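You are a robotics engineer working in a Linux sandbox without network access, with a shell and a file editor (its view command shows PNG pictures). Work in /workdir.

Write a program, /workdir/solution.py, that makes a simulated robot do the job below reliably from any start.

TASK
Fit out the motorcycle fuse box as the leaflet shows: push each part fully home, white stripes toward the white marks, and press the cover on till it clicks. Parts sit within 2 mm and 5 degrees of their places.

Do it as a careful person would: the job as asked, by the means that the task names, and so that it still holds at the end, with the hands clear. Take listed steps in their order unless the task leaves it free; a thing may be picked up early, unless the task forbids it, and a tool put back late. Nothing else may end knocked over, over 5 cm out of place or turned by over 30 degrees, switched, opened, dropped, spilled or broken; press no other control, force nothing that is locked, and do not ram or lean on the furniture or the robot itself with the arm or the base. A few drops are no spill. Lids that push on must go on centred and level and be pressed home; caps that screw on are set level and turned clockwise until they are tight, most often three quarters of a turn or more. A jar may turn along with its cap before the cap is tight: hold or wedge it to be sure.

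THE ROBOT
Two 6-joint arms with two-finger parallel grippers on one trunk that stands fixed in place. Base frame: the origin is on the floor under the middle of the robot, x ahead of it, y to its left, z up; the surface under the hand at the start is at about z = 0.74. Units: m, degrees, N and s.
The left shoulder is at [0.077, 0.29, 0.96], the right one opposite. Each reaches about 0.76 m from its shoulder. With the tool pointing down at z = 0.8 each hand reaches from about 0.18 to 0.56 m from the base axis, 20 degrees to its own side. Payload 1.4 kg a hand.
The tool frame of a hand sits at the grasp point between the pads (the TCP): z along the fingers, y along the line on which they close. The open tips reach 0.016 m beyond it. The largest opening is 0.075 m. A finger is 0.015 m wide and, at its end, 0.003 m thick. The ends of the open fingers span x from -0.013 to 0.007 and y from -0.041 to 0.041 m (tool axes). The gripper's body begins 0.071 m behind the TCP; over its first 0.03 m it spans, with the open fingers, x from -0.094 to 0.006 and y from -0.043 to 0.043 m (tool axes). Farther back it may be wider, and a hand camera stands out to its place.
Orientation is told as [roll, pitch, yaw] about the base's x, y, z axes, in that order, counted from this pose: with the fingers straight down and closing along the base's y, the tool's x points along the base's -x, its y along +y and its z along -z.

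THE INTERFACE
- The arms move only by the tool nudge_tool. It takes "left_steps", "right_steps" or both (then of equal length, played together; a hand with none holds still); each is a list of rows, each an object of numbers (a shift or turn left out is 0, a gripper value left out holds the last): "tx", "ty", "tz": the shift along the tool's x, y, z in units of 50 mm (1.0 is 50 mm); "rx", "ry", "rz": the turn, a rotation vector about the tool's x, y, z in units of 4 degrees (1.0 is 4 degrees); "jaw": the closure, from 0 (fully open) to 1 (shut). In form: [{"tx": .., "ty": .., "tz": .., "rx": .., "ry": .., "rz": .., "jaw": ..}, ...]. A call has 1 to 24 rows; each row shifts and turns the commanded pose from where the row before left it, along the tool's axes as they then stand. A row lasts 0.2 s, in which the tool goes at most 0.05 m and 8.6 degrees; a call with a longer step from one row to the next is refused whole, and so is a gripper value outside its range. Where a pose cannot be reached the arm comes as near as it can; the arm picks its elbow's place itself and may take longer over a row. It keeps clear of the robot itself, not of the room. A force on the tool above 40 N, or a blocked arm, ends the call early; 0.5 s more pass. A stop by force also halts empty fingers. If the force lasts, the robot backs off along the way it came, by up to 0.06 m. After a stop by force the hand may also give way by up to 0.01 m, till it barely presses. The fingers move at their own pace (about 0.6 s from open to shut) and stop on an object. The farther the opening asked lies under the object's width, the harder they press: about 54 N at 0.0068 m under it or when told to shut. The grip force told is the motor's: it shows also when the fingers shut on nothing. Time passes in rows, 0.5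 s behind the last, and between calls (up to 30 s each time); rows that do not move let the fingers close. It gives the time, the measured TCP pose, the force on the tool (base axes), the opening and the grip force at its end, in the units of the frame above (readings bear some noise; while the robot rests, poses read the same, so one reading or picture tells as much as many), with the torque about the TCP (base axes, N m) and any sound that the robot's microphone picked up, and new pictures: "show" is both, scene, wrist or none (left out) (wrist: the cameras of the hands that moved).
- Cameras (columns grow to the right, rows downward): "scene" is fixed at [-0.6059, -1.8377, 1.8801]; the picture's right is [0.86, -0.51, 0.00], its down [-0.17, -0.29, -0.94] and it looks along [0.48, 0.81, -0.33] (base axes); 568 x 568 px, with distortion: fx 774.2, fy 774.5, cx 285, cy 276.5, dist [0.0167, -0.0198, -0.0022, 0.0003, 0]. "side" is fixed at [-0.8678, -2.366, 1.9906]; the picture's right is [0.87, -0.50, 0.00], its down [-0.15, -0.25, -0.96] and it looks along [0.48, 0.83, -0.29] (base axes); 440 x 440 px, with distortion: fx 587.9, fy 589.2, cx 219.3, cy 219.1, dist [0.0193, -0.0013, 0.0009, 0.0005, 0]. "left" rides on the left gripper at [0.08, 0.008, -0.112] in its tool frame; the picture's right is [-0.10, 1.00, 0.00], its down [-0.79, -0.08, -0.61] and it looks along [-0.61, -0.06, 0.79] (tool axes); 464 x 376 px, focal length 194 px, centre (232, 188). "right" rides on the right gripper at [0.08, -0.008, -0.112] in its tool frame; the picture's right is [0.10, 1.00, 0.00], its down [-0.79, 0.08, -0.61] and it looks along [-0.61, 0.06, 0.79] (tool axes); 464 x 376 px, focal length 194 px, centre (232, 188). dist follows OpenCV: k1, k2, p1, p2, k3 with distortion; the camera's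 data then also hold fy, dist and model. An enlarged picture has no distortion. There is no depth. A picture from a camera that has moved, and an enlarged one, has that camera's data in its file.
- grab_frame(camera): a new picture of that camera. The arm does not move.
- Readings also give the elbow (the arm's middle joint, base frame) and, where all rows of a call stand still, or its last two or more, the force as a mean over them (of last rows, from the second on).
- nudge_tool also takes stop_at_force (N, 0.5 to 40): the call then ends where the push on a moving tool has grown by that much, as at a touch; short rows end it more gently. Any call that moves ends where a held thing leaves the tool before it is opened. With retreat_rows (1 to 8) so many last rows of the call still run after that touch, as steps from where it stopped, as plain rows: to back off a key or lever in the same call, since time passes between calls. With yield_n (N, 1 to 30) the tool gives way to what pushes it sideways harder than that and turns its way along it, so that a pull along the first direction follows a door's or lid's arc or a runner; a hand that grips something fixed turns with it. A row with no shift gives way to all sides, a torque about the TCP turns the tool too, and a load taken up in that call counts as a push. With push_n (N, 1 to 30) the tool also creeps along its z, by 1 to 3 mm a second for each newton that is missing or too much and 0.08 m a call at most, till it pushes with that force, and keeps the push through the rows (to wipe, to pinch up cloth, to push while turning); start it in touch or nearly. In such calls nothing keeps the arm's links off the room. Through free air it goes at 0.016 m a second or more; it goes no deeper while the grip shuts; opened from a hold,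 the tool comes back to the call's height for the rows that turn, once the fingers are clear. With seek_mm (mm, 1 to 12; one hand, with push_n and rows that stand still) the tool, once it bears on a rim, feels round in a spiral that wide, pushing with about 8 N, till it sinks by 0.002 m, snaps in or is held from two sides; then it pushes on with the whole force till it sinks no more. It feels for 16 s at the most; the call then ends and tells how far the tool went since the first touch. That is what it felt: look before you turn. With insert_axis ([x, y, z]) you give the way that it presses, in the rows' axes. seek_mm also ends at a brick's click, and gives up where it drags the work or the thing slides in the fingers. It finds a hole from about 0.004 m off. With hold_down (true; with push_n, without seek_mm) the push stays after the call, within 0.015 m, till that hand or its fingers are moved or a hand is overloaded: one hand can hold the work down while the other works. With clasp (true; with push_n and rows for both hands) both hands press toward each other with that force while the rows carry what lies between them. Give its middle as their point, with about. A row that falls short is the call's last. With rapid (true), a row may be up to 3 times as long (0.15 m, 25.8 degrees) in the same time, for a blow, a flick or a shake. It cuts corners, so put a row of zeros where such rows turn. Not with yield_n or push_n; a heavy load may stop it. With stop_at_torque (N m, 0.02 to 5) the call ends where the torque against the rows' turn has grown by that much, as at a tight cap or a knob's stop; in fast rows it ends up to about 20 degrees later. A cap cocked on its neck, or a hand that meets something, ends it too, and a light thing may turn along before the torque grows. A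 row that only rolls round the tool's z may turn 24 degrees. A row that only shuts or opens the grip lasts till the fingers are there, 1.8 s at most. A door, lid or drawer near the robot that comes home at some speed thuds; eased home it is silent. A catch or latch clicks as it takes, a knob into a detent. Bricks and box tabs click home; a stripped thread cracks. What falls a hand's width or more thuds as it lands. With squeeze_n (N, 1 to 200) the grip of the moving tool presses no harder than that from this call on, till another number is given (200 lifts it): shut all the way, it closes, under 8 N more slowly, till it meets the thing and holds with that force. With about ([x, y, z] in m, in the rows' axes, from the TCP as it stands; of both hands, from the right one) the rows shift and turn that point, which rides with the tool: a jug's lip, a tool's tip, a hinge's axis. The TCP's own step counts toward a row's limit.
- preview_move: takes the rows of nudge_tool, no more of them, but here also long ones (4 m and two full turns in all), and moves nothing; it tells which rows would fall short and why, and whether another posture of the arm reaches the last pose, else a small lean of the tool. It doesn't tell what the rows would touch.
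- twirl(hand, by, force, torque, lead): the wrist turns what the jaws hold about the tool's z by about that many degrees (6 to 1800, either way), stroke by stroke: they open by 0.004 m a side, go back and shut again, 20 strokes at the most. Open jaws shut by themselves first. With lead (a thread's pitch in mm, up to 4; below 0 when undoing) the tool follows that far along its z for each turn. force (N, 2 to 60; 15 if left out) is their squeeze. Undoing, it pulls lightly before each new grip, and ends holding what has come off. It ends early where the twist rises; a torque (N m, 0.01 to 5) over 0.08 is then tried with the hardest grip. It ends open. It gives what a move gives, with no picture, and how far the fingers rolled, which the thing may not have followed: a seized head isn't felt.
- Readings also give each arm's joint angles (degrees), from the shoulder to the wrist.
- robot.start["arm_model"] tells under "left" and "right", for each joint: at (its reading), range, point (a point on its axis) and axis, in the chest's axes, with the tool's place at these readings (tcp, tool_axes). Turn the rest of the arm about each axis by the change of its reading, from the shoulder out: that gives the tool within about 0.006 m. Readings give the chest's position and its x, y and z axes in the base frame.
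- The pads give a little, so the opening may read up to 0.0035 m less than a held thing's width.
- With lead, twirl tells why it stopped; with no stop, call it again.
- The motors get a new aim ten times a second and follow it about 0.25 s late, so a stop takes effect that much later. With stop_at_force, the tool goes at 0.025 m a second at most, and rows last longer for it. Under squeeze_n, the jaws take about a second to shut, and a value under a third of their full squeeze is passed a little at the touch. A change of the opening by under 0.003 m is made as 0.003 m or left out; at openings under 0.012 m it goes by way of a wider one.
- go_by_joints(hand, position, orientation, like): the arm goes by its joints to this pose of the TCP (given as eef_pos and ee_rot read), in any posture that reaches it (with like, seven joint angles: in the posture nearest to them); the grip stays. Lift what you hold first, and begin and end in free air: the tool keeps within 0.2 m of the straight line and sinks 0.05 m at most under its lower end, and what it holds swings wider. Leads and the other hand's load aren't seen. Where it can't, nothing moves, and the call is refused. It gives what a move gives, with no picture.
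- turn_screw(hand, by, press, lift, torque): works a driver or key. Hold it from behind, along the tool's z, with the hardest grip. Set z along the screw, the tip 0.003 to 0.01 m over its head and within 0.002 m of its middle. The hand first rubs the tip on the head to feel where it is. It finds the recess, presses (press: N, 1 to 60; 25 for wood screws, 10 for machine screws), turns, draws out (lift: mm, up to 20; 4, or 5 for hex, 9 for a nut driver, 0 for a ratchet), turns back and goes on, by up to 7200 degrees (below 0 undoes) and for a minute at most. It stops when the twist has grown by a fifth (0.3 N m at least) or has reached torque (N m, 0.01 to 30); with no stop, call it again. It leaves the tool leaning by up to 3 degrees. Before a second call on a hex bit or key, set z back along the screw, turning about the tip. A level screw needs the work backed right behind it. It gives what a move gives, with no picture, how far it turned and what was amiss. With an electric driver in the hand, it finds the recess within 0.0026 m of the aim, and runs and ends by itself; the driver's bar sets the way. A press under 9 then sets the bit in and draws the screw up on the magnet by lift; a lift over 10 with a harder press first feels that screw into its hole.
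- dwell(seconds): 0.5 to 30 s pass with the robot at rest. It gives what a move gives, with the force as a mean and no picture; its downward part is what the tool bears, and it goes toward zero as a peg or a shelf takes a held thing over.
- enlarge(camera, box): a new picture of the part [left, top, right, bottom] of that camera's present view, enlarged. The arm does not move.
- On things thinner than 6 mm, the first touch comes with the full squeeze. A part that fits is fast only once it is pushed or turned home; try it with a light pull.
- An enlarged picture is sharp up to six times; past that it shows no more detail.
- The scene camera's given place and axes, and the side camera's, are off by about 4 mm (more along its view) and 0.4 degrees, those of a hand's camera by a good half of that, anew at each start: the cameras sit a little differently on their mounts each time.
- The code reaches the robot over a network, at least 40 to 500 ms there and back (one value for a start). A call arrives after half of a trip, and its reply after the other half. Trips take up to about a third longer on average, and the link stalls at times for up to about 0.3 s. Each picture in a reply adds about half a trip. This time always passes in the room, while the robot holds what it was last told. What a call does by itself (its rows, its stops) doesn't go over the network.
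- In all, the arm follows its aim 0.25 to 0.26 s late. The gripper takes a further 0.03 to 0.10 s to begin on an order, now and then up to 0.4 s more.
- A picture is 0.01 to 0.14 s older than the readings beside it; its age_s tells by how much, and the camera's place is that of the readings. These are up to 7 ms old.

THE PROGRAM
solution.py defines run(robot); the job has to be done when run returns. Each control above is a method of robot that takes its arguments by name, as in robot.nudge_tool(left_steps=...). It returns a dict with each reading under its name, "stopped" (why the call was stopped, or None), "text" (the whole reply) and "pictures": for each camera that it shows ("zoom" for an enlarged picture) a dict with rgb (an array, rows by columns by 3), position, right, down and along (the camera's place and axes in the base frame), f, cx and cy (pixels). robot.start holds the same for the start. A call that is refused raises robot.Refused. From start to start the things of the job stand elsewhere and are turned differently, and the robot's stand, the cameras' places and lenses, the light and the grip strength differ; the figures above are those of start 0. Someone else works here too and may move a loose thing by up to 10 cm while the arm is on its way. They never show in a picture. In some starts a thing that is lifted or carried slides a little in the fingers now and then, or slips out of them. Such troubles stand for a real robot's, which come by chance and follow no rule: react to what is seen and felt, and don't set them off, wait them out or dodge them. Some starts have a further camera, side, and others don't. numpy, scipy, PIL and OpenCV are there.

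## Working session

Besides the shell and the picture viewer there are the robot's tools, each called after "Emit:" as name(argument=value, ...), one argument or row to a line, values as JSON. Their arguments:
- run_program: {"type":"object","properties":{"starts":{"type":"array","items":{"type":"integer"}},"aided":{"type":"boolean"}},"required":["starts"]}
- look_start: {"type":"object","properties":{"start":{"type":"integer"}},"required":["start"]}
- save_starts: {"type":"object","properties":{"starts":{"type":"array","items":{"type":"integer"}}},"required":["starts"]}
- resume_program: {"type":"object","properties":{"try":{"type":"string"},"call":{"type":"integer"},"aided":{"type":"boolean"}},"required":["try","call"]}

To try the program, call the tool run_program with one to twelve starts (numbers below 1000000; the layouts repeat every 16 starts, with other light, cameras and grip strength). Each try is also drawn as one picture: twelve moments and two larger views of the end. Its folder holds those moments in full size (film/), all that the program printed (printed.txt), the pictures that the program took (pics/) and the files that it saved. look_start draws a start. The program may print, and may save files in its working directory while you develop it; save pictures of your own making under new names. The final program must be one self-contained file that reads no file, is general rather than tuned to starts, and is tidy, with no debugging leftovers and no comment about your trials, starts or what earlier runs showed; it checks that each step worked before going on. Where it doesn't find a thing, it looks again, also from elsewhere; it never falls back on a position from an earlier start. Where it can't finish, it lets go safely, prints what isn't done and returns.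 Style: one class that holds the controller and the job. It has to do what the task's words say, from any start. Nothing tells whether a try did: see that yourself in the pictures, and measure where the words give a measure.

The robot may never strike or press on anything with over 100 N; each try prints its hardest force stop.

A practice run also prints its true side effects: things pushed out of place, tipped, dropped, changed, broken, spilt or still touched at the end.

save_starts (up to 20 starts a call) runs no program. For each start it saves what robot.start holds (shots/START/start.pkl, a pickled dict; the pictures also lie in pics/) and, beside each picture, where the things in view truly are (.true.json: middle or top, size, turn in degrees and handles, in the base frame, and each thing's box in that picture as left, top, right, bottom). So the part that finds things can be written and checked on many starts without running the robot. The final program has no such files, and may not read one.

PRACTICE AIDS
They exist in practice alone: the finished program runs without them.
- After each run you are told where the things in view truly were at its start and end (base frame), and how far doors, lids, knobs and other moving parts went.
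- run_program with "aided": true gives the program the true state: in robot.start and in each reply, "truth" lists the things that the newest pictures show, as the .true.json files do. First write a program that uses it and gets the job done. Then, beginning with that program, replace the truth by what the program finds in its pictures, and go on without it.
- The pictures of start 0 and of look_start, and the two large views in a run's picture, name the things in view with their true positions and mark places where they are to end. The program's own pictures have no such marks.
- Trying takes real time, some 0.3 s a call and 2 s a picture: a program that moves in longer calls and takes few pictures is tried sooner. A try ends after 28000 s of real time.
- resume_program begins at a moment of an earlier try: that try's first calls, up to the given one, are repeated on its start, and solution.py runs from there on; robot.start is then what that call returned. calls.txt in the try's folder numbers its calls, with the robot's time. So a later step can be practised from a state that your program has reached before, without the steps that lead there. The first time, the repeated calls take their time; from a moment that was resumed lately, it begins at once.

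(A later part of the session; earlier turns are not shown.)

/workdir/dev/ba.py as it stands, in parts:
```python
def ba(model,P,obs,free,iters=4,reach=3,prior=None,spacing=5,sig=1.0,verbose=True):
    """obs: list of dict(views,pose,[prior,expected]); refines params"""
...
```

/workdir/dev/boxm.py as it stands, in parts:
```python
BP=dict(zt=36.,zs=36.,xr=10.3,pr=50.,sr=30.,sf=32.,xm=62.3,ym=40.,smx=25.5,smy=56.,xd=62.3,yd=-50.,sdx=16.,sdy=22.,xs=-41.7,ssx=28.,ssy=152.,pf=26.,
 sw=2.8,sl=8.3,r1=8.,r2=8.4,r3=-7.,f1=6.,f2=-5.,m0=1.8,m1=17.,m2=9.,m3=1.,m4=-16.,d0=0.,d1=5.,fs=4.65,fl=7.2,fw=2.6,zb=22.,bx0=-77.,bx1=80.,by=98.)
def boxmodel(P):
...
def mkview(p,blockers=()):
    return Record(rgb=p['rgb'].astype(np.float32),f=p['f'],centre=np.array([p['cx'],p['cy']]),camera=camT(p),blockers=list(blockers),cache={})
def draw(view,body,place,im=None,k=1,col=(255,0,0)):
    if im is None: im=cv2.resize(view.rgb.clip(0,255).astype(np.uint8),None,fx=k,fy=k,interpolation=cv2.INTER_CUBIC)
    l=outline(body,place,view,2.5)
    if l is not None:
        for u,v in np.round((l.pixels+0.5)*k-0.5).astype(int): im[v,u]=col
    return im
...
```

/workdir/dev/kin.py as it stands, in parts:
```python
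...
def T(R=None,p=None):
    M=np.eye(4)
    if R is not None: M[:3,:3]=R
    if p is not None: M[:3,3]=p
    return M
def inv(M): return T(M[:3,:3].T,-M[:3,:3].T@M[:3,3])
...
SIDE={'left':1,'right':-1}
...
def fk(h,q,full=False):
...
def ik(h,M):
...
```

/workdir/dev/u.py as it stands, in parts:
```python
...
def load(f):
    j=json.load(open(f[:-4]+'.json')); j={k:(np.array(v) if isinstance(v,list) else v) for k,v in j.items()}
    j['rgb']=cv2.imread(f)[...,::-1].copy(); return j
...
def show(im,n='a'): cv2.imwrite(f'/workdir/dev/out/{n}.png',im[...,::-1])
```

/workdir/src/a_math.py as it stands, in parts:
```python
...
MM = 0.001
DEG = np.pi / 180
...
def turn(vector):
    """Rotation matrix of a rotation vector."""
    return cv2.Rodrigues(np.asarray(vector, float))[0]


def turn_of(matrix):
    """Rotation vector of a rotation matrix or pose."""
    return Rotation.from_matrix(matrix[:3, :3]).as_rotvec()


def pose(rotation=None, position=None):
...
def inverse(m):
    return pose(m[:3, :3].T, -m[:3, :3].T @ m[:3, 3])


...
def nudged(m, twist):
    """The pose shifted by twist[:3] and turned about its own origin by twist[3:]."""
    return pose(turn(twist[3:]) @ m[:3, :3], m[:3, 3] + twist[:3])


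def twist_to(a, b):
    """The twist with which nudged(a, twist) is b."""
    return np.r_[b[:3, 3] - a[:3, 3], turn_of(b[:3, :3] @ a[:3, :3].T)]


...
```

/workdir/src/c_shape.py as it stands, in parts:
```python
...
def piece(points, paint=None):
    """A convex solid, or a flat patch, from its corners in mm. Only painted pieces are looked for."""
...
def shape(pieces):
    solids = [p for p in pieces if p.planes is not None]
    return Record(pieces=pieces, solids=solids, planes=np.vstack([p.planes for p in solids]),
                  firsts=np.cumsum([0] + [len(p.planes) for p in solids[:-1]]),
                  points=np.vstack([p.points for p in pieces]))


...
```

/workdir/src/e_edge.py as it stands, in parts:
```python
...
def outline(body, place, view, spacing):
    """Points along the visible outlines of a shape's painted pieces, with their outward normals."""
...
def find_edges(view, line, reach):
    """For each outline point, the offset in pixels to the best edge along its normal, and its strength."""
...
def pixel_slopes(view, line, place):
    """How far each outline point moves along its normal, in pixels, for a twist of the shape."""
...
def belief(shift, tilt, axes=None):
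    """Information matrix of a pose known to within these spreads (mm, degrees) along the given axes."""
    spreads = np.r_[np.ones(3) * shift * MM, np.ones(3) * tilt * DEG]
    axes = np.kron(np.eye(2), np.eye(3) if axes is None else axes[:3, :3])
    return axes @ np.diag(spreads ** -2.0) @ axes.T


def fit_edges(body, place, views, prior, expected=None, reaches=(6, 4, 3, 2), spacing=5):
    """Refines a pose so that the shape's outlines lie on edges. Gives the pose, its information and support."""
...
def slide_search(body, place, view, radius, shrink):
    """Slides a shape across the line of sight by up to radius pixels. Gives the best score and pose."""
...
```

```bash
cd /workdir && cat dev/kin.py dev/base.py dev/u.py dev/boxm.py dev/ba.py dev/t1.py dev/mo.py; cat solution.py | tail -60
```

```text
import numpy as np
from scipy.spatial.transform import Rotation as Rot
R0=np.diag([-1.,1,-1])
def rv(v): return Rot.from_rotvec(v).as_matrix()
def logR(R): return Rot.from_matrix(R).as_rotvec()
def T(R=None,p=None):
    M=np.eye(4)
    if R is not None: M[:3,:3]=R
    if p is not None: M[:3,3]=p
    return M
def inv(M): return T(M[:3,:3].T,-M[:3,:3].T@M[:3,3])
def rpy(a): return Rot.from_euler('xyz',a,degrees=True).as_matrix()@R0
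def torpy(R): return Rot.from_matrix(R@R0).as_euler('xyz',degrees=True)
def Rx(a): c,s=np.cos(a),np.sin(a); return np.array([[1,0,0],[0,c,-s],[0,s,c]])
def Ry(a): c,s=np.cos(a),np.sin(a); return np.array([[c,0,s],[0,1,0],[-s,0,c]])
def Rz(a): c,s=np.cos(a),np.sin(a); return np.array([[c,-s,0],[s,c,0],[0,0,1]])
SIDE={'left':1,'right':-1}
RT=np.array([[0,0,1.],[0,1,0],[-1,0,0]])
LIM=np.radians([[-148,148],[-88,118],[-88,85],[-88,88],[-88,88],[-118,118]])
def qread(h,a):
    s=SIDE[h]; return np.radians([-s*a[0],a[1],a[3]-90,a[4],s*(a[5]-90),-s*a[6]])
def fk(h,q,full=False):
    P=[];A=[]
    p=np.array([0.06,0.3*SIDE[h],0.96]);R=np.eye(3)
    for i,(off,ax,f) in enumerate([((0,0,0),2,Rz),((0.02,0,0),1,Ry),((0,0,0.264),1,Ry),((0.245,0,0.06),1,Ry),((0.074,0,0),2,Rz),((0,0,0),0,Rx)]):
        p=p+R@np.array(off); P.append(p);A.append(R[:,ax]); R=R@f(q[i])
    p=p+R@np.array([0.1663,0,-0.044]); M=T(R@RT,p)
    if full:
        P=np.array(P);A=np.array(A); return M,np.vstack([np.cross(A,p-P).T,A.T]),P,A
    return M
def ik(h,M):
    R=M[:3,:3]; W=M[:3,3]-0.1663*R[:,2]-0.044*R[:,0]-np.array([0.06,0.3*SIDE[h],0.96])
    q1=np.arctan2(W[1],W[0]); z=Rz(-q1)@R[:,2]
    q5=np.arcsin(np.clip(z[1],-1,1)); ph=np.arctan2(-z[2],z[0])
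    Q=(Rz(q1)@Ry(ph)@Rz(q5)).T@R@RT.T; q6=np.arctan2(Q[2,1],Q[1,1])
    r=np.hypot(W[0],W[1])-0.02-0.074*np.cos(ph); u=W[2]+0.074*np.sin(ph)
    a,b=0.264,np.hypot(0.245,0.06); d=np.hypot(r,u)
    c=(d*d-a*a-b*b)/(2*a*b)
    if abs(c)>1: return None
    e=np.arccos(c); q2=np.arctan2(r,u)-np.arctan2(b*np.sin(e),a+b*np.cos(e))
    q3=e-np.arctan2(0.245,0.06)
    return np.array([q1,q2,q3,ph-q2-q3,q5,q6])
def ok(q,m=0): return q is not None and bool(np.all(q>LIM[:,0]+m)&np.all(q<LIM[:,1]-m))
import cv2, pickle, time
np.set_printoptions(precision=4,suppress=True,linewidth=200)
class B:
    def __init__(s,robot):
        s.robot=robot; s.r=dict(robot.start); s.log=[]
        s.cmd={h:s.pose(h) for h in SIDE}
    def pose(s,h): return T(rpy(s.r[h+'_ee_rot']),s.r[h+'_eef_pos'])
    def q(s,h): return qread(h,s.r[h+'_joint angles'])
    def take(s,r,tag=None):
        s.r.update(r); s.log.append((tag,{k:v for k,v in r.items() if k!='pictures'},{h:s.cmd[h].copy() for h in SIDE})); return r
    def rows(s,h,M,step=0.03,turn=8,n=None):
        A=s.cmd[h]; w=logR(A[:3,:3].T@M[:3,:3]); d=M[:3,3]-A[:3,3]
        n=n or max(1,int(np.ceil(max(np.linalg.norm(d)/step,np.degrees(np.linalg.norm(w))/turn))))
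        out=[]
        for i in range(n):
            t=(A[:3,:3]@rv(w*i/n)).T@d/n/0.05; a=np.degrees(w)/n/4
            out.append(dict(tx=t[0],ty=t[1],tz=t[2],rx=a[0],ry=a[1],rz=a[2]))
        return [{k:float(v) for k,v in o.items()} for o in out]
    def move(s,h,M,jaw=None,step=0.03,turn=8,n=None,tag=None,pad=0,**kw):
        rows=s.rows(h,M,step,turn,n)+[{} if 0 else {'tx':0.0} for _ in range(pad)]
        if jaw is not None: rows[0]['jaw']=jaw
        s.cmd[h]=M.copy()
        for i in range(0,len(rows),24):
            r=s.take(s.robot.nudge_tool(**{h+'_steps':rows[i:i+24]},**kw),tag)
            if r['stopped']: print('STOP',r['stopped']); break
        return r
    def err(s,h):
        P=s.pose(h);C=s.cmd[h]; return np.r_[(P[:3,3]-C[:3,3])*1000,np.degrees(logR(P[:3,:3]@C[:3,:3].T))].round(1)
    def zoom(s,cam,box): return s.robot.enlarge(camera=cam,box=[float(x) for x in box])['pictures']['zoom']
    def zoomat(s,cam,pic,p,w):
        d=p-pic['position']; u=pic['cx']+pic['f']*(d@pic['right'])/(d@pic['along']); v=pic['cy']+pic['f']*(d@pic['down'])/(d@pic['along'])
        H,W=pic['rgb'].shape[:2]; hh=w*H/W
        u=np.clip(u,w/2,W-w/2);v=np.clip(v,hh/2,H-hh/2)
        return s.zoom(cam,[u-w/2,v-hh/2,u+w/2,v+hh/2])
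    def save(s): pickle.dump(s.log,open('log.pkl','wb'))
    def campose(s,h):
        sg=SIDE[h]; p=s.robot.start['pictures'][h]; M0=T(rpy(s.robot.start[h+'_ee_rot']),s.robot.start[h+'_eef_pos'])
        return inv(M0)@T(np.array([p['right'],p['down'],p['along']]).T,p['position'])
    def wpic(s,h):
        C=s.pose(h)@s.campose(h); return dict(position=C[:3,3],right=C[:3,0],down=C[:3,1],along=C[:3,2],f=194.5,cx=232,cy=188,rgb=np.zeros((376,464,1)))
    def wzoom(s,h,p,w): return s.zoomat(h,s.wpic(h),np.array(p),w)
import json,cv2,numpy as np,pickle,glob,sys
sys.path.insert(0,'/workdir/dev')
from kin import *
np.set_printoptions(precision=4,suppress=True,linewidth=200)
def load(f):
    j=json.load(open(f[:-4]+'.json')); j={k:(np.array(v) if isinstance(v,list) else v) for k,v in j.items()}
    j['rgb']=cv2.imread(f)[...,::-1].copy(); return j
def camT(p): return T(Rot.from_matrix(np.array([p['right'],p['down'],p['along']]).T).as_matrix(),p['position'])
def proj(p,P,C=None):
    C=camT(p) if C is None else C
    Q=(P-C[:3,3])@C[:3,:3]; return np.stack([p['cx']+p['f']*Q[...,0]/Q[...,2],p['cy']+p['f']*Q[...,1]/Q[...,2]],-1)
def topview(p,z,x0,x1,y0,y1,res,C=None,grid=0.01):
    xs=np.arange(x1,x0,-res);ys=np.arange(y1,y0,-res)
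    P=np.stack(np.broadcast_arrays(xs[:,None],ys[None,:],z),-1); uv=proj(p,P,C).astype(np.float32)
    im=cv2.remap(p['rgb'],uv[...,0]-0.5,uv[...,1]-0.5,cv2.INTER_CUBIC)
    if grid:
      for x in np.arange(np.ceil(x0/grid)*grid,x1,grid):
        v=int(round((x1-x)/res)); im[v:v+1,::6]=(255,0,0); cv2.putText(im,'%d'%round(x*1000),(0,v),0,0.4,(255,255,0))
      for y in np.arange(np.ceil(y0/grid)*grid,y1,grid):
        u=int(round((y1-y)/res)); im[::6,u:u+1]=(255,0,0); cv2.putText(im,'%d'%round(y*1000),(u,10),0,0.4,(255,255,0))
    return im
def show(im,n='a'): cv2.imwrite(f'/workdir/dev/out/{n}.png',im[...,::-1])
BP=dict(zt=36.,zs=36.,xr=10.3,pr=50.,sr=30.,sf=32.,xm=62.3,ym=40.,smx=25.5,smy=56.,xd=62.3,yd=-50.,sdx=16.,sdy=22.,xs=-41.7,ssx=28.,ssy=152.,pf=26.,
 sw=2.8,sl=8.3,r1=8.,r2=8.4,r3=-7.,f1=6.,f2=-5.,m0=1.8,m1=17.,m2=9.,m3=1.,m4=-16.,d0=0.,d1=5.,fs=4.65,fl=7.2,fw=2.6,zb=22.,bx0=-77.,bx1=80.,by=98.)
def boxmodel(P):
    g=Record(**P); ps=[]
    def top(x,y,sx,sy,z):
        ps.append(block(around(x,sx),around(y,sy),(z,z),'light')); ps.append(block(around(x,sx),around(y,sy),(g.zb,z-0.05)))
    def slot(x,y,sx,sy,z): ps.append(block(around(x,sx),around(y,sy),(z,z),'dark'))
    for k in (1.5,0.5,-0.5):
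        y=k*g.pr; top(g.xr,y,g.sr,g.sr,g.zt); slot(g.xr+g.r1,y,g.sw,g.sl,g.zt); slot(g.xr+g.r3,y,g.sl,g.sw,g.zt)
        for s in (1,-1): slot(g.xr,y+s*g.r2,g.sl,g.sw,g.zt)
    y=-1.5*g.pr; top(g.xr,y,g.sf,g.sf,g.zt); slot(g.xr+g.f1,y,g.sw,g.sl,g.zt); slot(g.xr+g.f2,y,g.sl,g.sw,g.zt)
    top(g.xm,g.ym,g.smx,g.smy,g.zt)
    for m in (g.m1,g.m2,g.m3,g.m4): slot(g.xm+g.m0,g.ym+m,g.sl,g.sw,g.zt)
    top(g.xd,g.yd,g.sdx,g.sdy,g.zt)
    for s in (1,-1): slot(g.xd+g.d0,g.yd+s*g.d1,g.sl,g.sw,g.zt)
    top(g.xs,0,g.ssx,g.ssy,g.zs)
    for k in range(6):
        for s in (1,-1): slot(g.xs+s*g.fs,(k-2.5)*g.pf,g.fl,g.fw,g.zs)
    return shape(ps)
CONTRAST={'light':np.ones(3,np.float32)/3,'dark':-np.ones(3,np.float32)/3}
def mkview(p,blockers=()):
    return Record(rgb=p['rgb'].astype(np.float32),f=p['f'],centre=np.array([p['cx'],p['cy']]),camera=camT(p),blockers=list(blockers),cache={})
def draw(view,body,place,im=None,k=1,col=(255,0,0)):
    if im is None: im=cv2.resize(view.rgb.clip(0,255).astype(np.uint8),None,fx=k,fy=k,interpolation=cv2.INTER_CUBIC)
    l=outline(body,place,view,2.5)
    if l is not None:
        for u,v in np.round((l.pixels+0.5)*k-0.5).astype(int): im[v,u]=col
    return im
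def tile(ims,n):
    ims=list(ims)
    while len(ims)%n: ims.append(ims[0]*0)
    return np.vstack([np.hstack(ims[i:i+n]) for i in range(0,len(ims),n)])
def ba(model,P,obs,free,iters=4,reach=3,prior=None,spacing=5,sig=1.0,verbose=True):
    """obs: list of dict(views,pose,[prior,expected]); refines params"""
    P=dict(P); P0=dict(P)
    for it in range(iters):
        Bm=model(P); eps=2e-3; Bs=[model({**P,k:P[k]+eps}) for k in free]
        H=np.eye(len(free))/sig**2; g=np.array([P0[k]-P[k] for k in free])/sig**2; res=[]
        for o in obs:
            pr=o.get('prior',belief(20,5)); r=fit_edges(Bm,o['pose'],o['views'],pr,o.get('expected'),reaches=(reach,2)); o['pose']=r.pose; o['support']=r.support
            Js,Ks,es,ws=[],[],[],[]
            for v in o['views']:
                l=outline(Bm,r.pose,v,spacing)
                if l is None: continue
                ls=[outline(b,r.pose,v,spacing) for b in Bs]
                if any(x is None or len(x.local)!=len(l.local) or np.abs(x.pixels-l.pixels).max()>0.2 for x in ls): continue
                e,s=find_edges(v,l,reach)
                Ks.append(np.array([((x.pixels-l.pixels)*l.normals).sum(1)/eps for x in ls]).T); Js.append(pixel_slopes(v,l,r.pose)); es.append(e)
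                ws.append(l.weights*(s.clip(0,0.12)/0.12)**2/(1+(e/(0.4*reach))**2)**2)
            if not Js: continue
            J,K,e,w=map(np.concatenate,(Js,Ks,es,ws)); A=np.linalg.inv((J.T*w)@J+pr); KJ=(K.T*w)@J
            gp=J.T@(w*e)+(pr@twist_to(r.pose,o['expected']) if 'expected' in o else 0)
            H+=(K.T*w)@K-KJ@A@KJ.T; g+=K.T@(w*e)-KJ@A@gp; res.append(np.sqrt((w*e*e).sum()/w.sum()))
        d=np.linalg.solve(H,g)
        for k,x in zip(free,d): P[k]+=x
        if verbose: print(it,len(res),'rms %.3f'%np.mean(res),'sup %.3f'%np.mean([o['support'] for o in obs]))
    print(', '.join('%s=%.2f(%.2f)'%(k,P[k],s) for k,s in zip(free,np.sqrt(np.diag(np.linalg.inv(H))))))
    return P
from u import *
import time
for f in ('src/a_math.py','src/c_shape.py','src/e_edge.py','dev/boxm.py'): exec(open(f).read())
B=boxmodel(BP); ims=[]; out=[]
for f in sorted(glob.glob('runs/00[78]*/set.pkl')):
    D=pickle.load(open(f,'rb')); c=D['box']; M0=pose(None,[c[0],c[1],0.74])
    if '25' in f: M0=pose(None,[0.55,-0.07,0.74])
    for p in D['pics']:
        if p['kind']!='box': continue
        v=mkview(p); t=time.time()
        best=max((slide_search(B,nudged(M0,np.r_[v.camera[:3,2]*d,0,0,a*DEG]),v,60,3) for d in (-0.012,0,0.012) for a in (-3,0,3)),key=lambda a:a[0])
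        r=fit_edges(B,best[1],[v],belief(20,5),reaches=(8,6,4,3,2,2))
        C=M0@inverse(r.pose)@v.camera; Tt=C@inverse(v.camera)@p['pose']; e=twist_to(p['pose'],Tt)
        print(f[14:16],p['h'][0],'%.2f %.2f'%(best[0],r.support),np.r_[e[:3]*1000,e[3:]/DEG].round(1),np.degrees(p['q']).round(),'%.2f'%(time.time()-t))
        ims.append(draw(v,B,r.pose)); out.append((f,p,r.pose,r.support,M0))
pickle.dump(out,open('dev/out/boxfits.pkl','wb'))
show(tile(ims[:12],4))
import sys,cv2,numpy as np,glob
# usage: mo.py ncols cellwidth files...
n=int(sys.argv[1]);w=int(sys.argv[2]);fs=sys.argv[3:]
ims=[cv2.imread(f) for f in fs]
h=int(max(i.shape[0]*w/i.shape[1] for i in ims))
rows=(len(ims)+n-1)//n
M=np.zeros((rows*h,n*w,3),np.uint8)
for k,(f,i) in enumerate(zip(fs,ims)):
    hh=int(i.shape[0]*w/i.shape[1]); j=cv2.resize(i,(w,hh),interpolation=cv2.INTER_AREA if w<i.shape[1] else cv2.INTER_CUBIC)
    cv2.putText(j,f.split('/')[-1][:-4],(3,13),0,0.45,(0,255,255),1)
    M[k//n*h:k//n*h+hh,k%n*w:k%n*w+w]=j
cv2.imwrite('/workdir/dev/out/a.png',M)
        return [{k:float(v) for k,v in o.items()} for o in out]
    def move(s,h,M,jaw=None,step=0.03,turn=8,n=None,tag=None,pad=0,**kw):
        rows=s.rows(h,M,step,turn,n)+[{} if 0 else {'tx':0.0} for _ in range(pad)]
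        if jaw is not None: rows[0]['jaw']=jaw
        s.cmd[h]=M.copy()
        for i in range(0,len(rows),24):
            r=s.take(s.robot.nudge_tool(**{h+'_steps':rows[i:i+24]},**kw),tag)
            if r['stopped']: print('STOP',r['stopped']); break
        return r
    def err(s,h):
        P=s.pose(h);C=s.cmd[h]; return np.r_[(P[:3,3]-C[:3,3])*1000,np.degrees(logR(P[:3,:3]@C[:3,:3].T))].round(1)
    def zoom(s,cam,box): return s.robot.enlarge(camera=cam,box=[float(x) for x in box])['pictures']['zoom']
    def zoomat(s,cam,pic,p,w):
        d=p-pic['position']; u=pic['cx']+pic['f']*(d@pic['right'])/(d@pic['along']); v=pic['cy']+pic['f']*(d@pic['down'])/(d@pic['along'])
        H,W=pic['rgb'].shape[:2]; hh=w*H/W
        u=np.clip(u,w/2,W-w/2);v=np.clip(v,hh/2,H-hh/2)
        return s.zoom(cam,[u-w/2,v-hh/2,u+w/2,v+hh/2])
    def save(s): pickle.dump(s.log,open('log.pkl','wb'))
    def campose(s,h):
        sg=SIDE[h]; p=s.robot.start['pictures'][h]; M0=T(rpy(s.robot.start[h+'_ee_rot']),s.robot.start[h+'_eef_pos'])
        return inv(M0)@T(np.array([p['right'],p['down'],p['along']]).T,p['position'])
    def wpic(s,h):
        C=s.pose(h)@s.campose(h); return dict(position=C[:3,3],right=C[:3,0],down=C[:3,1],along=C[:3,2],f=194.5,cx=232,cy=188,rgb=np.zeros((376,464,1)))
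    def wzoom(s,h,p,w): return s.zoomat(h,s.wpic(h),np.array(p),w)
def jmove(b,h,q1,jaw=None,pad=2):
    q0=ik(h,b.cmd[h]); n=max(2,int(np.abs(q1-q0).max()/0.06)+1); rows=[]
    for k in range(1,n+1):
        M=fk(h,q0+(q1-q0)*k/n); rows+=b.rows(h,M,0.045,8); b.cmd[h]=M
    rows+=[{'tx':0.0} for _ in range(pad)]
    if jaw is not None: rows[0]['jaw']=jaw
    for i in range(0,len(rows),24):
        r=b.take(b.robot.nudge_tool(**{h+'_steps':rows[i:i+24]}))
        if r['stopped']: print('STOP',r['stopped'])
HP=np.array([[0,0,0.016],[0.11,0,-0.12],[-0.094,0.06,-0.06],[-0.094,-0.06,-0.06],[0,0.06,-0.06],[0,-0.06,-0.06],[-0.044,0,-0.2]])
def run(robot):
    b=B(robot); pics=[]; rng=np.random.default_rng(1)
    home={h:T(rpy([0,0,0]),[0.25,0.4*SIDE[h],1.0]) for h in SIDE}
    for h in SIDE: b.move(h,home[h],step=0.045)
    def keep(p,**k):
        p=dict(p); p.update(k); p['q']=b.q(k['h']); p['pose']=b.pose(k['h']); p['w']=b.r[k['h']+'_grip_width']; p['qc']=ik(k['h'],b.cmd[k['h']]); p['mount']=b.campose(k['h']); pics.append(p)
    hold=[t for t in robot.start['truth'] if 'fuse holder' in t['name']][0]
    c=np.array(hold['centre'])+[0.015,-0.28,0.02]
    for h in SIDE:
        M=T(rpy([0,12,0]),[0.28,0.45*SIDE[h],0.82]); b.move(h,M)
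        for jaw,w in ((0,150),(0.5,110),(0.8,78),(0.92,78),(1,78)):
            b.move(h,M,jaw=jaw,pad=4); keep(b.wzoom(h,b.pose(h)[:3,3],w),h=h,kind='finger')
        b.move(h,home[h],jaw=0); n=0; X=b.campose(h); tries=0
        while n<22 and tries<400000:
            tries+=1
            q=rng.uniform(LIM[:,0]+0.1,LIM[:,1]-0.1); q[0]=-SIDE[h]*rng.uniform(-0.1,1.0); q[1]=rng.uniform(0.2,1.4); q[2]=rng.uniform(-1.1,0.8)
            M=fk(h,q); C=M@X; l=C[:3,:3].T@(c-C[:3,3]); d=np.linalg.norm(l)
            if not(0.16<d<0.33 and l[2]>0 and -0.7<l[1]/l[2]<-0.15 and abs(l[0]/l[2])<0.6 and C[2,3]>0.88): continue
            q0=ik(h,b.cmd[h]); good=True
            for s in np.linspace(0,1,15):
                Ms=fk(h,q0+(q-q0)*s); P=HP@Ms[:3,:3].T+Ms[:3,3]
                if P[:,2].min()<0.81 or P[:,0].max()>0.66 or P[:,0].min()<0.17 and P[:,2].min()<0.97 or (P[:,1]*SIDE[h]).min()<-0.2: good=False;break
            if not good: continue
            jmove(b,h,q); n+=1; keep(b.wzoom(h,c,min(460,0.24/d*194.5*1.25)),h=h,kind='box')
        jmove(b,h,ik(h,T(rpy([0,0,0]),[0.35,0.2*SIDE[h],1.05]))); b.move(h,home[h])
    pickle.dump(dict(pics=pics,box=c),open('set.pkl','wb'))
```

```bash
cd /workdir && cat > dev/t3.py <<'EOF'
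from u import *
ims=[]
for s in (14,1):
    D=pickle.load(open(f'runs/009_start{s}/set.pkl','rb'))
    ims+=[p['rgb'] for p in D['pics'] if p['kind']=='finger' and p['h']=='left'][:4]
    print([(p['w'],round(p['f'])) for p in D['pics'] if p['kind']=='finger'])
exec(open('dev/boxm.py').read().split('def mkview')[0].split('CONTRAST')[0][:0])
def tile(ims,n): return np.vstack([np.hstack(ims[i:i+n]) for i in range(0,len(ims),n)])
show(tile(ims,4))
EOF
python3 dev/t3.py
```

```text
[(0.075, 602), (0.038, 821), (0.015, 1156), (0.006, 1156), (0.0, 1156), (0.075, 602), (0.038, 820), (0.015, 1157), (0.006, 1157), (0.0, 1157)]
[(0.075, 602), (0.038, 821), (0.0149, 1157), (0.0061, 1157), (0.0, 1157), (0.075, 602), (0.038, 820), (0.0149, 1157), (0.0061, 1157), (0.0, 1157)]
```

View /workdir/dev/out/a.png

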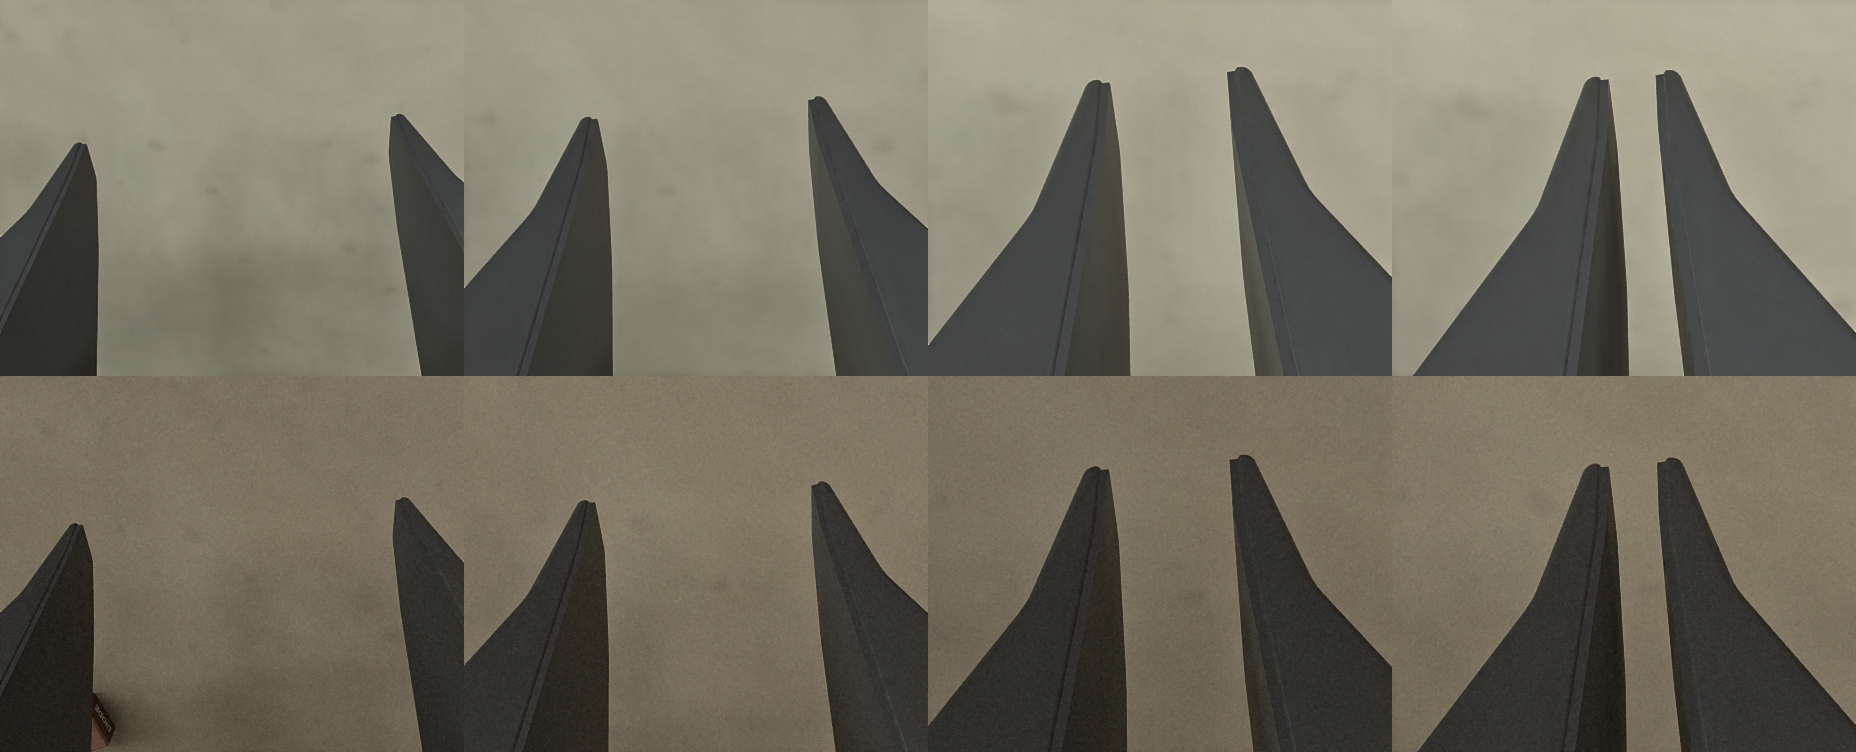

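View /workdir/start0/pics/000_scene.png

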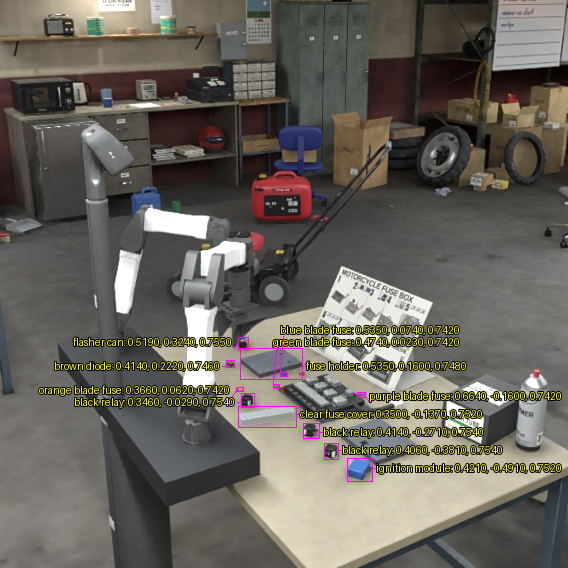

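```bash
cd /workdir && cat > dev/t3.py <<'EOF'
from u import *
for f in ('src/a_math.py','src/c_shape.py','src/e_edge.py','dev/boxm.py','dev/ba.py'): exec(open(f).read())
FP=dict(xs=7.,xt=6.,zt=16.,xb=-4.,t0=3.,t1=7.5,z1=-13.,x1=-26.8,xo=6.5,g=0.,t2=24.,zo=15.5,x0=-16.4,xo1=6.)
def fing(P,w):
    g=Record(**P); ps=[]
    for s in (1,-1):
        y=w/2+g.g
        tip=[(g.xt,y,g.zt),(g.xb,y,g.zt),(g.xo,y+g.t0,g.zo),(g.xb+1,y+g.t0,g.zo),(g.xs,y,g.z1),(g.xo1,y+g.t1,g.z1),(g.x1,y,g.z1),(g.x0,y,0.)]
        ps.append(piece([(a,s*b,c) for a,b,c in tip],'dark'))
        root=[(g.xs,y,g.z1+0.5),(g.xo1,y+g.t1,g.z1+.5),(g.x1,y,g.z1+.5),(g.xs,y+2,-54),(g.xs,y+g.t2,-54),(-80,y+2,-54),(-80,y+g.t2,-54)]
        ps.append(piece([(a,s*b,c) for a,b,c in root]))
    return shape(ps)
sets=[]
for s in (14,1,6,7):
    D=pickle.load(open(f'runs/009_start{s}/set.pkl','rb'))
    for h in SIDE:
        ps=[p for p in D['pics'] if p['kind']=='finger' and p['h']==h][:4]
        vs=[]
        for p in ps:
            v=mkview(p); v.camera=inverse(p['pose'])@v.camera; v.w=p['w']*1000; vs.append(v)
        sets.append(dict(views=vs,pose=np.eye(4),name=(s,h),mount=ps[0]['mount']))
def solve(P,free,iters):
  P=dict(P);P0=dict(P)
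  for it in range(iters):
    H=np.eye(len(free))/2.0**2; g=np.array([P0[k]-P[k] for k in free])/2.0**2; res=[]
    for o in sets:
        pr=belief(2,0.25)
        for reach in ((30,15,8,4) if it==0 else (4,3)):
            Js,es,ws,Ks=[],[],[],[]
            for v in o['views']:
                Bm=fing(P,v.w); l=outline(Bm,o['pose'],v,4); e,s=find_edges(v,l,reach)
                K=[]
                for k in free:
                    x=outline(fing({**P,k:P[k]+2e-3},v.w),o['pose'],v,4)
                    K.append(((x.pixels-l.pixels)*l.normals).sum(1)/2e-3 if len(x.local)==len(l.local) and np.abs(x.pixels-l.pixels).max()<0.2 else np.zeros(len(e)))
                Ks.append(np.array(K).T); Js.append(pixel_slopes(v,l,o['pose'])); es.append(e); ws.append(l.weights*(s.clip(0,0.12)/0.12)**2/(1+(e/(0.6*reach))**2)**2)
            J,K,e,w=map(np.concatenate,(Js,Ks,es,ws)); A=np.linalg.inv((J.T*w)@J+pr); gp=J.T@(w*e)+pr@twist_to(o['pose'],np.eye(4))
            last=(J,K,e,w,A,gp); o['pose']=nudged(o['pose'],A@gp)
        KJ=(K.T*w)@J; H+=(K.T*w)@K-KJ@A@KJ.T; g+=K.T@(w*e)-KJ@A@gp; res.append(np.sqrt((w*e*e).sum()/w.sum()))
    d=np.linalg.solve(H,g)
    for k,x in zip(free,d): P[k]+=x
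    print(it,np.round(res,2))
  print(', '.join('%s=%.2f(%.2f)'%(k,P[k],s) for k,s in zip(free,np.sqrt(np.diag(np.linalg.inv(H))))))
  return P
P=solve(FP,['xt','xb','t0','t1','z1','x1','xo','g','zo','x0','xo1','zt'],6)
for o in sets:
    t=twist_to(np.eye(4),o['pose']); print(o['name'],np.r_[t[:3]*1000,t[3:]/DEG].round(2),o['mount'][:3,3]*1000,turn_of(o['mount'])/DEG)
show(tile([draw(v,fing(P,v.w),o['pose']) for o in sets[:2] for v in o['views']],4))
EOF
python3 dev/t3.py
```

```text
0 [0.95 1.01 0.98 0.85 1.65 0.87 1.35 0.9 ]
1 [0.78 0.86 0.8  0.62 1.09 0.72 0.97 0.68]
2 [0.81 0.83 0.83 0.67 1.3  0.78 0.95 0.69]
3 [0.74 0.77 0.75 0.55 1.32 0.72 0.71 0.59]
4 [0.73 0.74 0.72 0.51 1.15 0.69 0.56 0.57]
5 [0.74 0.72 0.71 0.51 1.11 0.68 0.57 0.57]
xt=6.92(0.07), xb=-3.93(0.13), t0=2.76(0.02), t1=7.81(0.02), z1=-13.56(0.22), x1=-24.10(0.11), xo=7.02(0.08), g=0.07(0.01), zo=15.84(0.26), x0=-16.67(0.20), xo1=7.52(0.07), zt=14.82(0.23)
(14, 'left') [-2.45  1.75  2.49  0.06  0.04 -0.27] [  79.7023    7.0762 -111.4574] [-28.5115 -31.3139  91.7266]
(14, 'right') [-0.56  1.63 -1.87 -0.17 -0.04 -0.21] [  78.8892   -7.3135 -112.1797] [-30.6289 -27.6833  81.0244]
(1, 'left') [-1.5   1.86 -1.54  0.16 -0.21  0.7 ] [  78.8178    7.7703 -111.5058] [-28.5756 -31.4036  91.8252]
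(1, 'right') [-2.34  0.53 -1.61 -0.25  0.14  0.06] [  80.2912   -7.5301 -112.0893] [-30.6791 -27.7874  81.1445]
(6, 'left') [-4.19  0.46  2.66 -0.49  0.06 -0.13] [  79.92      8.6932 -111.8942] [-28.3383 -31.4531  91.7731]
(6, 'right') [-3.4   0.52 -1.87 -0.21 -0.09 -0.32] [  79.6714   -8.5738 -112.2131] [-30.5234 -27.802   81.0725]
(7, 'left') [-5.48  3.13  3.91  0.25 -0.08  0.06] [  79.4173    8.5948 -111.774 ] [-28.551  -31.3247  91.808 ]
(7, 'right') [-4.43  0.12  5.74 -0.23 -0.01  0.04] [  80.0124   -8.2833 -112.2729] [-30.6118 -27.6476  81.1653]
```

View /workdir/dev/out/a.png

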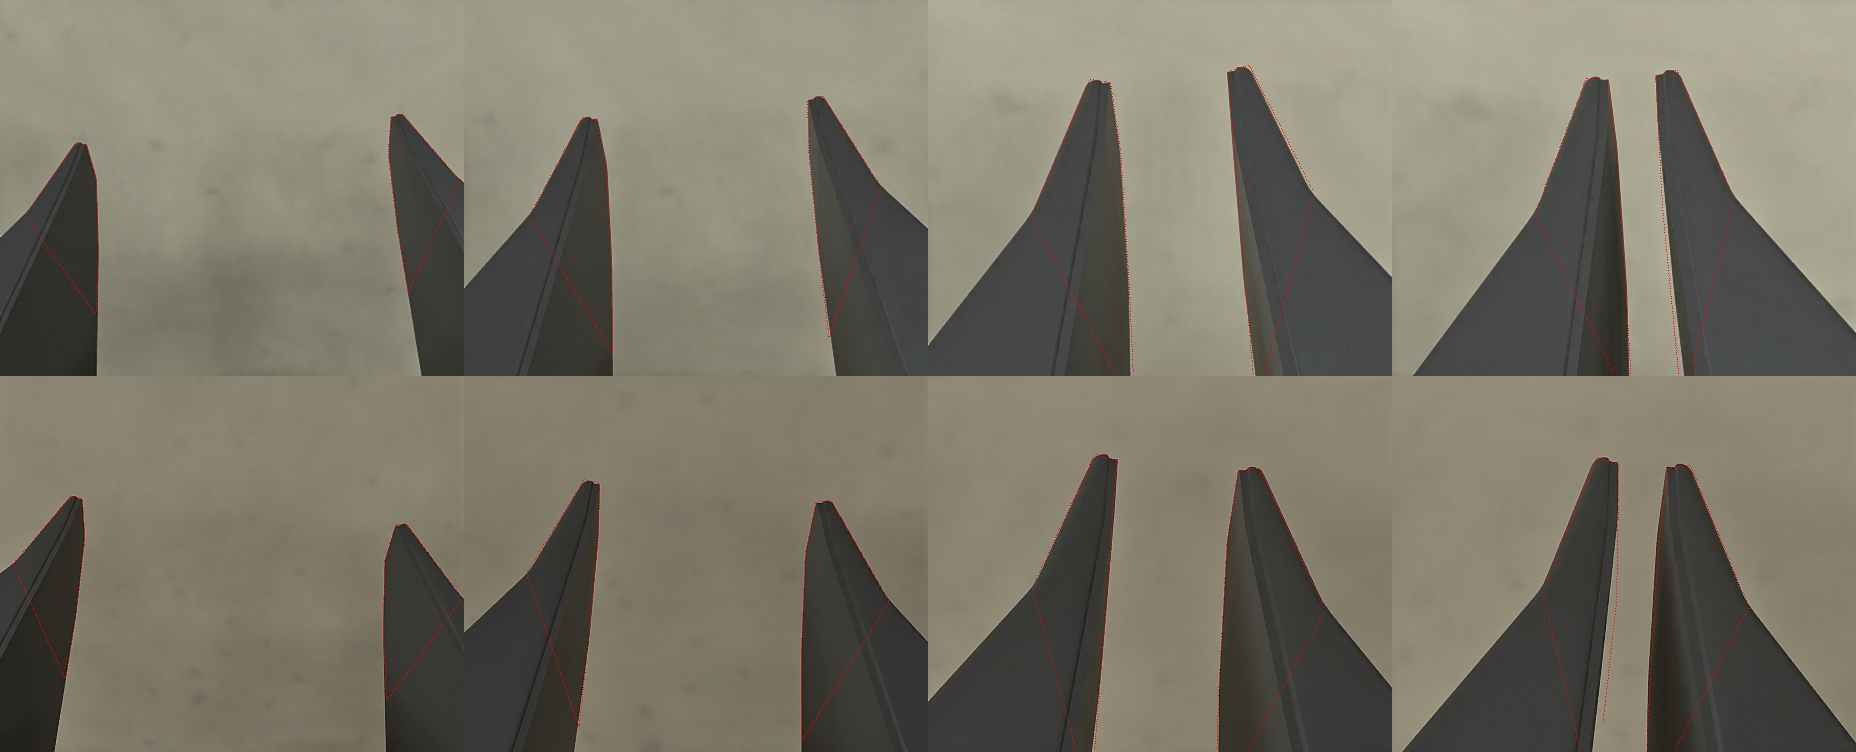

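```bash
cd /workdir && cat >> dev/t3.py <<'EOF'
pickle.dump({o['name']:o['pose'] for o in sets},open('dev/out/mounts.pkl','wb'))
EOF
python3 dev/t3.py >/dev/null; cat > dev/t4.py <<'EOF'
from u import *
for f in ('src/a_math.py','src/c_shape.py','src/e_edge.py','dev/boxm.py'): exec(open(f).read())
B=boxmodel(BP); MT=pickle.load(open('dev/out/mounts.pkl','rb')); out={}
for s in (14,1,6,7):
    D=pickle.load(open(f'runs/009_start{s}/set.pkl','rb')); c=D['box']; M0=pose(None,[c[0],c[1],0.74]); print(s,c)
    for h in SIDE:
        L=[]; ms=[]
        for p in D['pics']:
            if p['kind']!='box' or p['h']!=h: continue
            v=mkview(p); X=inverse(p['pose'])@v.camera; ms.append(np.r_[X[:3,3]*1000,turn_of(X)/DEG])
            best=max((slide_search(B,nudged(M0,np.r_[v.camera[:3,2]*d,0,0,a*DEG]),v,90,3) for d in (-0.012,0,0.012) for a in (-3,0,3)),key=lambda a:a[0])
            r=fit_edges(B,best[1],[v],belief(20,5),reaches=(8,6,4,3,2,2))
            Cb=inverse(r.pose)@v.camera   # camera in box frame
            Xt=inverse(MT[s,h])@X
            L.append(dict(q=p['q'],qc=p['qc'],read=p['pose'],tool=Cb@inverse(Xt),sup=r.support,info=r.info,fit=r.pose,cam=v.camera,X=Xt))
        out[s,h]=(M0,L); print(h,np.round([l['sup'] for l in L],2),np.std(ms,0).round(2),np.mean(ms,0).round(2))
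pickle.dump(out,open('dev/out/kin.pkl','wb'))
EOF
python3 dev/t4.py
```

```text
14 [0.55  0.03  0.768]
left [0.92 0.89 0.92 0.96 0.93 0.92 0.96 0.94 0.96 0.95 0.91 0.93 0.95 0.96 0.96 0.96 0.92 0.8  0.94 0.86 0.93 0.95] [0.45 0.37 0.37 0.08 0.07 0.04] [  79.58    7.64 -111.58  -28.47  -31.34   91.76]
right [0.49 0.96 0.92 0.9  0.94 0.95 0.93 0.86 0.94 0.95 0.95 0.92 0.96 0.97 0.93 0.95 0.94 0.91 0.94 0.48 0.95 0.48] [0.41 0.53 0.19 0.05 0.08 0.04] [  79.26   -7.75 -111.78  -30.61  -27.73   81.1 ]
1 [0.55  0.03  0.768]
left [0.91 0.87 0.93 0.96 0.93 0.9  0.97 0.93 0.95 0.92 0.95 0.93 0.95 0.95 0.96 0.95 0.91 0.79 0.91 0.86 0.93 0.95] [0.51 0.32 0.3  0.06 0.06 0.05] [  79.29    7.91 -111.64  -28.46  -31.38   91.84]
right [0.83 0.93 0.91 0.85 0.92 0.87 0.91 0.82 0.91 0.88 0.92 0.87 0.88 0.93 0.94 0.85 0.9  0.85 0.87 0.91 0.9  0.93] [0.43 0.32 0.31 0.09 0.04 0.07] [  79.54   -7.55 -112.41  -30.54  -27.79   81.14]
6 [ 0.55  -0.07   0.768]
left [0.91 0.94 0.93 0.94 0.94 0.94 0.95 0.92 0.91 0.95 0.95 0.95 0.9  0.96 0.93 0.91 0.96 0.91 0.96 0.94 0.94 0.95] [0.65 0.51 0.34 0.06 0.06 0.06] [  79.84    8.24 -112.2   -28.42  -31.39   91.75]
right [0.44 0.89 0.88 0.91 0.91 0.9  0.86 0.92 0.91 0.84 0.92 0.86 0.89 0.89 0.87 0.91 0.92 0.87 0.93 0.84 0.91 0.9 ] [0.46 0.41 0.36 0.09 0.05 0.04] [  79.76   -7.98 -112.57  -30.51  -27.73   81.1 ]
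7 [ 0.55  -0.07   0.768]
left [0.92 0.94 0.93 0.94 0.95 0.94 0.96 0.93 0.92 0.96 0.96 0.96 0.9  0.96 0.95 0.94 0.97 0.91 0.95 0.96 0.95 0.96] [0.57 0.4  0.39 0.06 0.04 0.03] [  79.52    8.24 -112.05  -28.48  -31.35   91.79]
right [0.95 0.95 0.95 0.97 0.96 0.97 0.92 0.96 0.5  0.95 0.97 0.94 0.96 0.96 0.93 0.97 0.97 0.95 0.97 0.91 0.95 0.96] [0.28 0.41 0.23 0.04 0.05 0.03] [  79.98   -7.79 -112.59  -30.6   -27.73   81.1 ]
```

```bash
cd /workdir && cat > dev/t5.py <<'EOF'
from u import *
exec(open('src/a_math.py').read())
from scipy.optimize import least_squares
K=pickle.load(open('dev/out/kin.pkl','rb'))
XN={h:pose(turn(np.array([-28.46,-31.36,91.78] if h=='left' else [-30.56,-27.75,81.1])*DEG),[0.0796,0.008*SIDE[h],-0.112]) for h in SIDE}
MT=pickle.load(open('dev/out/mounts.pkl','rb'))
def grav(h,q):
    M,J,P,A=fk(h,q,True)
    ms=[(1.47,(P[1]+P[2])/2,2),(0.98,(P[2]+P[3])/2,3),(0.47,(P[3]+P[4])/2,4),(0.4,P[4]+0.04*M[:3,2],5),(0.8,M[:3,3]-0.1*M[:3,2]-0.04*M[:3,0],6)]
    return np.array([sum(m*9.81*np.cross(p-P[i],[0,0,-1])@A[i] for m,p,n in ms if n>i) for i in range(6)])
def run(mode,src,verbose=False):
  allr=[]
  for (s,h),(M0,L) in K.items():
    L=[l for l in L if l['sup']>0.78]
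    qs=[{'q':l['q'],'pose':ik(h,l['read']),'cam':ik(h,l['cam']@inverse(XN[h]))}[src] for l in L]
    cams=[l['tool']@l['X'] for l in L]
    G=[grav(h,q) for q in qs]; Dq=[l['qc']-q for l,q in zip(L,qs)]
    def model(x,i):
        q=qs[i]+x[:6]*DEG
        if 'g' in mode: q=q+x[18:24]*DEG*G[i]
        if 'b' in mode: q=q+x[24:30]*DEG*np.tanh(G[i]/0.05)
        if 'd' in mode: q=q+x[30:36]*Dq[i]
        if 's' in mode: q=q+x[36:42]*DEG*np.sign(qs[i]-qs[i-1])*(i>0)
        if 'k' in mode: q=q+x[42:48]*DEG*qs[i]
        return inverse(nudged(M0,np.r_[x[6:9]*MM,x[9:12]*DEG]))@fk(h,q)@nudged(np.eye(4),np.r_[x[12:15]*MM,x[15:18]*DEG])@inverse(MT[s,h])@XN[h]
    def res(x,raw=False):
        r=[]
        for i in range(len(L)):
            t=twist_to(model(x,i)@inverse(L[i]['X']),L[i]['tool']); r.append(np.r_[t[:3]*1000,t[3:]/DEG*3])
        if raw: return np.array(r)
        return np.r_[np.ravel(r),x[:6]/5,x[6:9]/20,x[9:12]/(0.5 if 'B' in mode else 0.01),x[12:15]/(3 if 'T' in mode else 0.3),x[15:18]/(1 if 'T' in mode else 0.1),x[18:]/2]
    x=least_squares(res,np.zeros(48)).x; r=res(x,True); allr.append(r)
    if verbose: print(s,h,'rms',np.sqrt((r**2).mean(0)).round(2),'\n   off',x[:6].round(2),'box',x[6:12].round(1),'tool',x[12:18].round(1),*[ '\n   %s %s'%(m,x[18+6*k:24+6*k].round(2)) for k,m in enumerate('gbdsk') if m in mode])
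  r=np.vstack(allr); print(mode,src,np.sqrt((r**2).mean(0)).round(2))
if __name__=='__main__':
  for src in ('q','pose','cam'): run('',src)
  for m in ('B','T','g','b','d','s','k'): run(m,'cam')
EOF
time python3 dev/t5.py
```

```text
 q [1.25 1.54 1.22 0.67 0.61 0.55]
 pose [1.24 1.54 1.21 0.67 0.59 0.55]
 cam [1.2  1.53 1.19 0.66 0.58 0.55]
B cam [1.16 1.5  1.   0.45 0.4  0.48]
T cam [0.8  0.95 0.97 0.62 0.56 0.52]
g cam [1.08 1.45 1.12 0.7  0.52 0.58]
b cam [1.17 1.52 1.17 0.63 0.52 0.56]
d cam [1.16 1.4  0.97 0.73 0.52 0.52]
s cam [1.17 1.28 0.97 0.67 0.53 0.49]
k cam [1.08 1.44 1.1  0.7  0.5  0.61]
real	1m38.778s
user	2m27.086s
sys	0m0.228s
```

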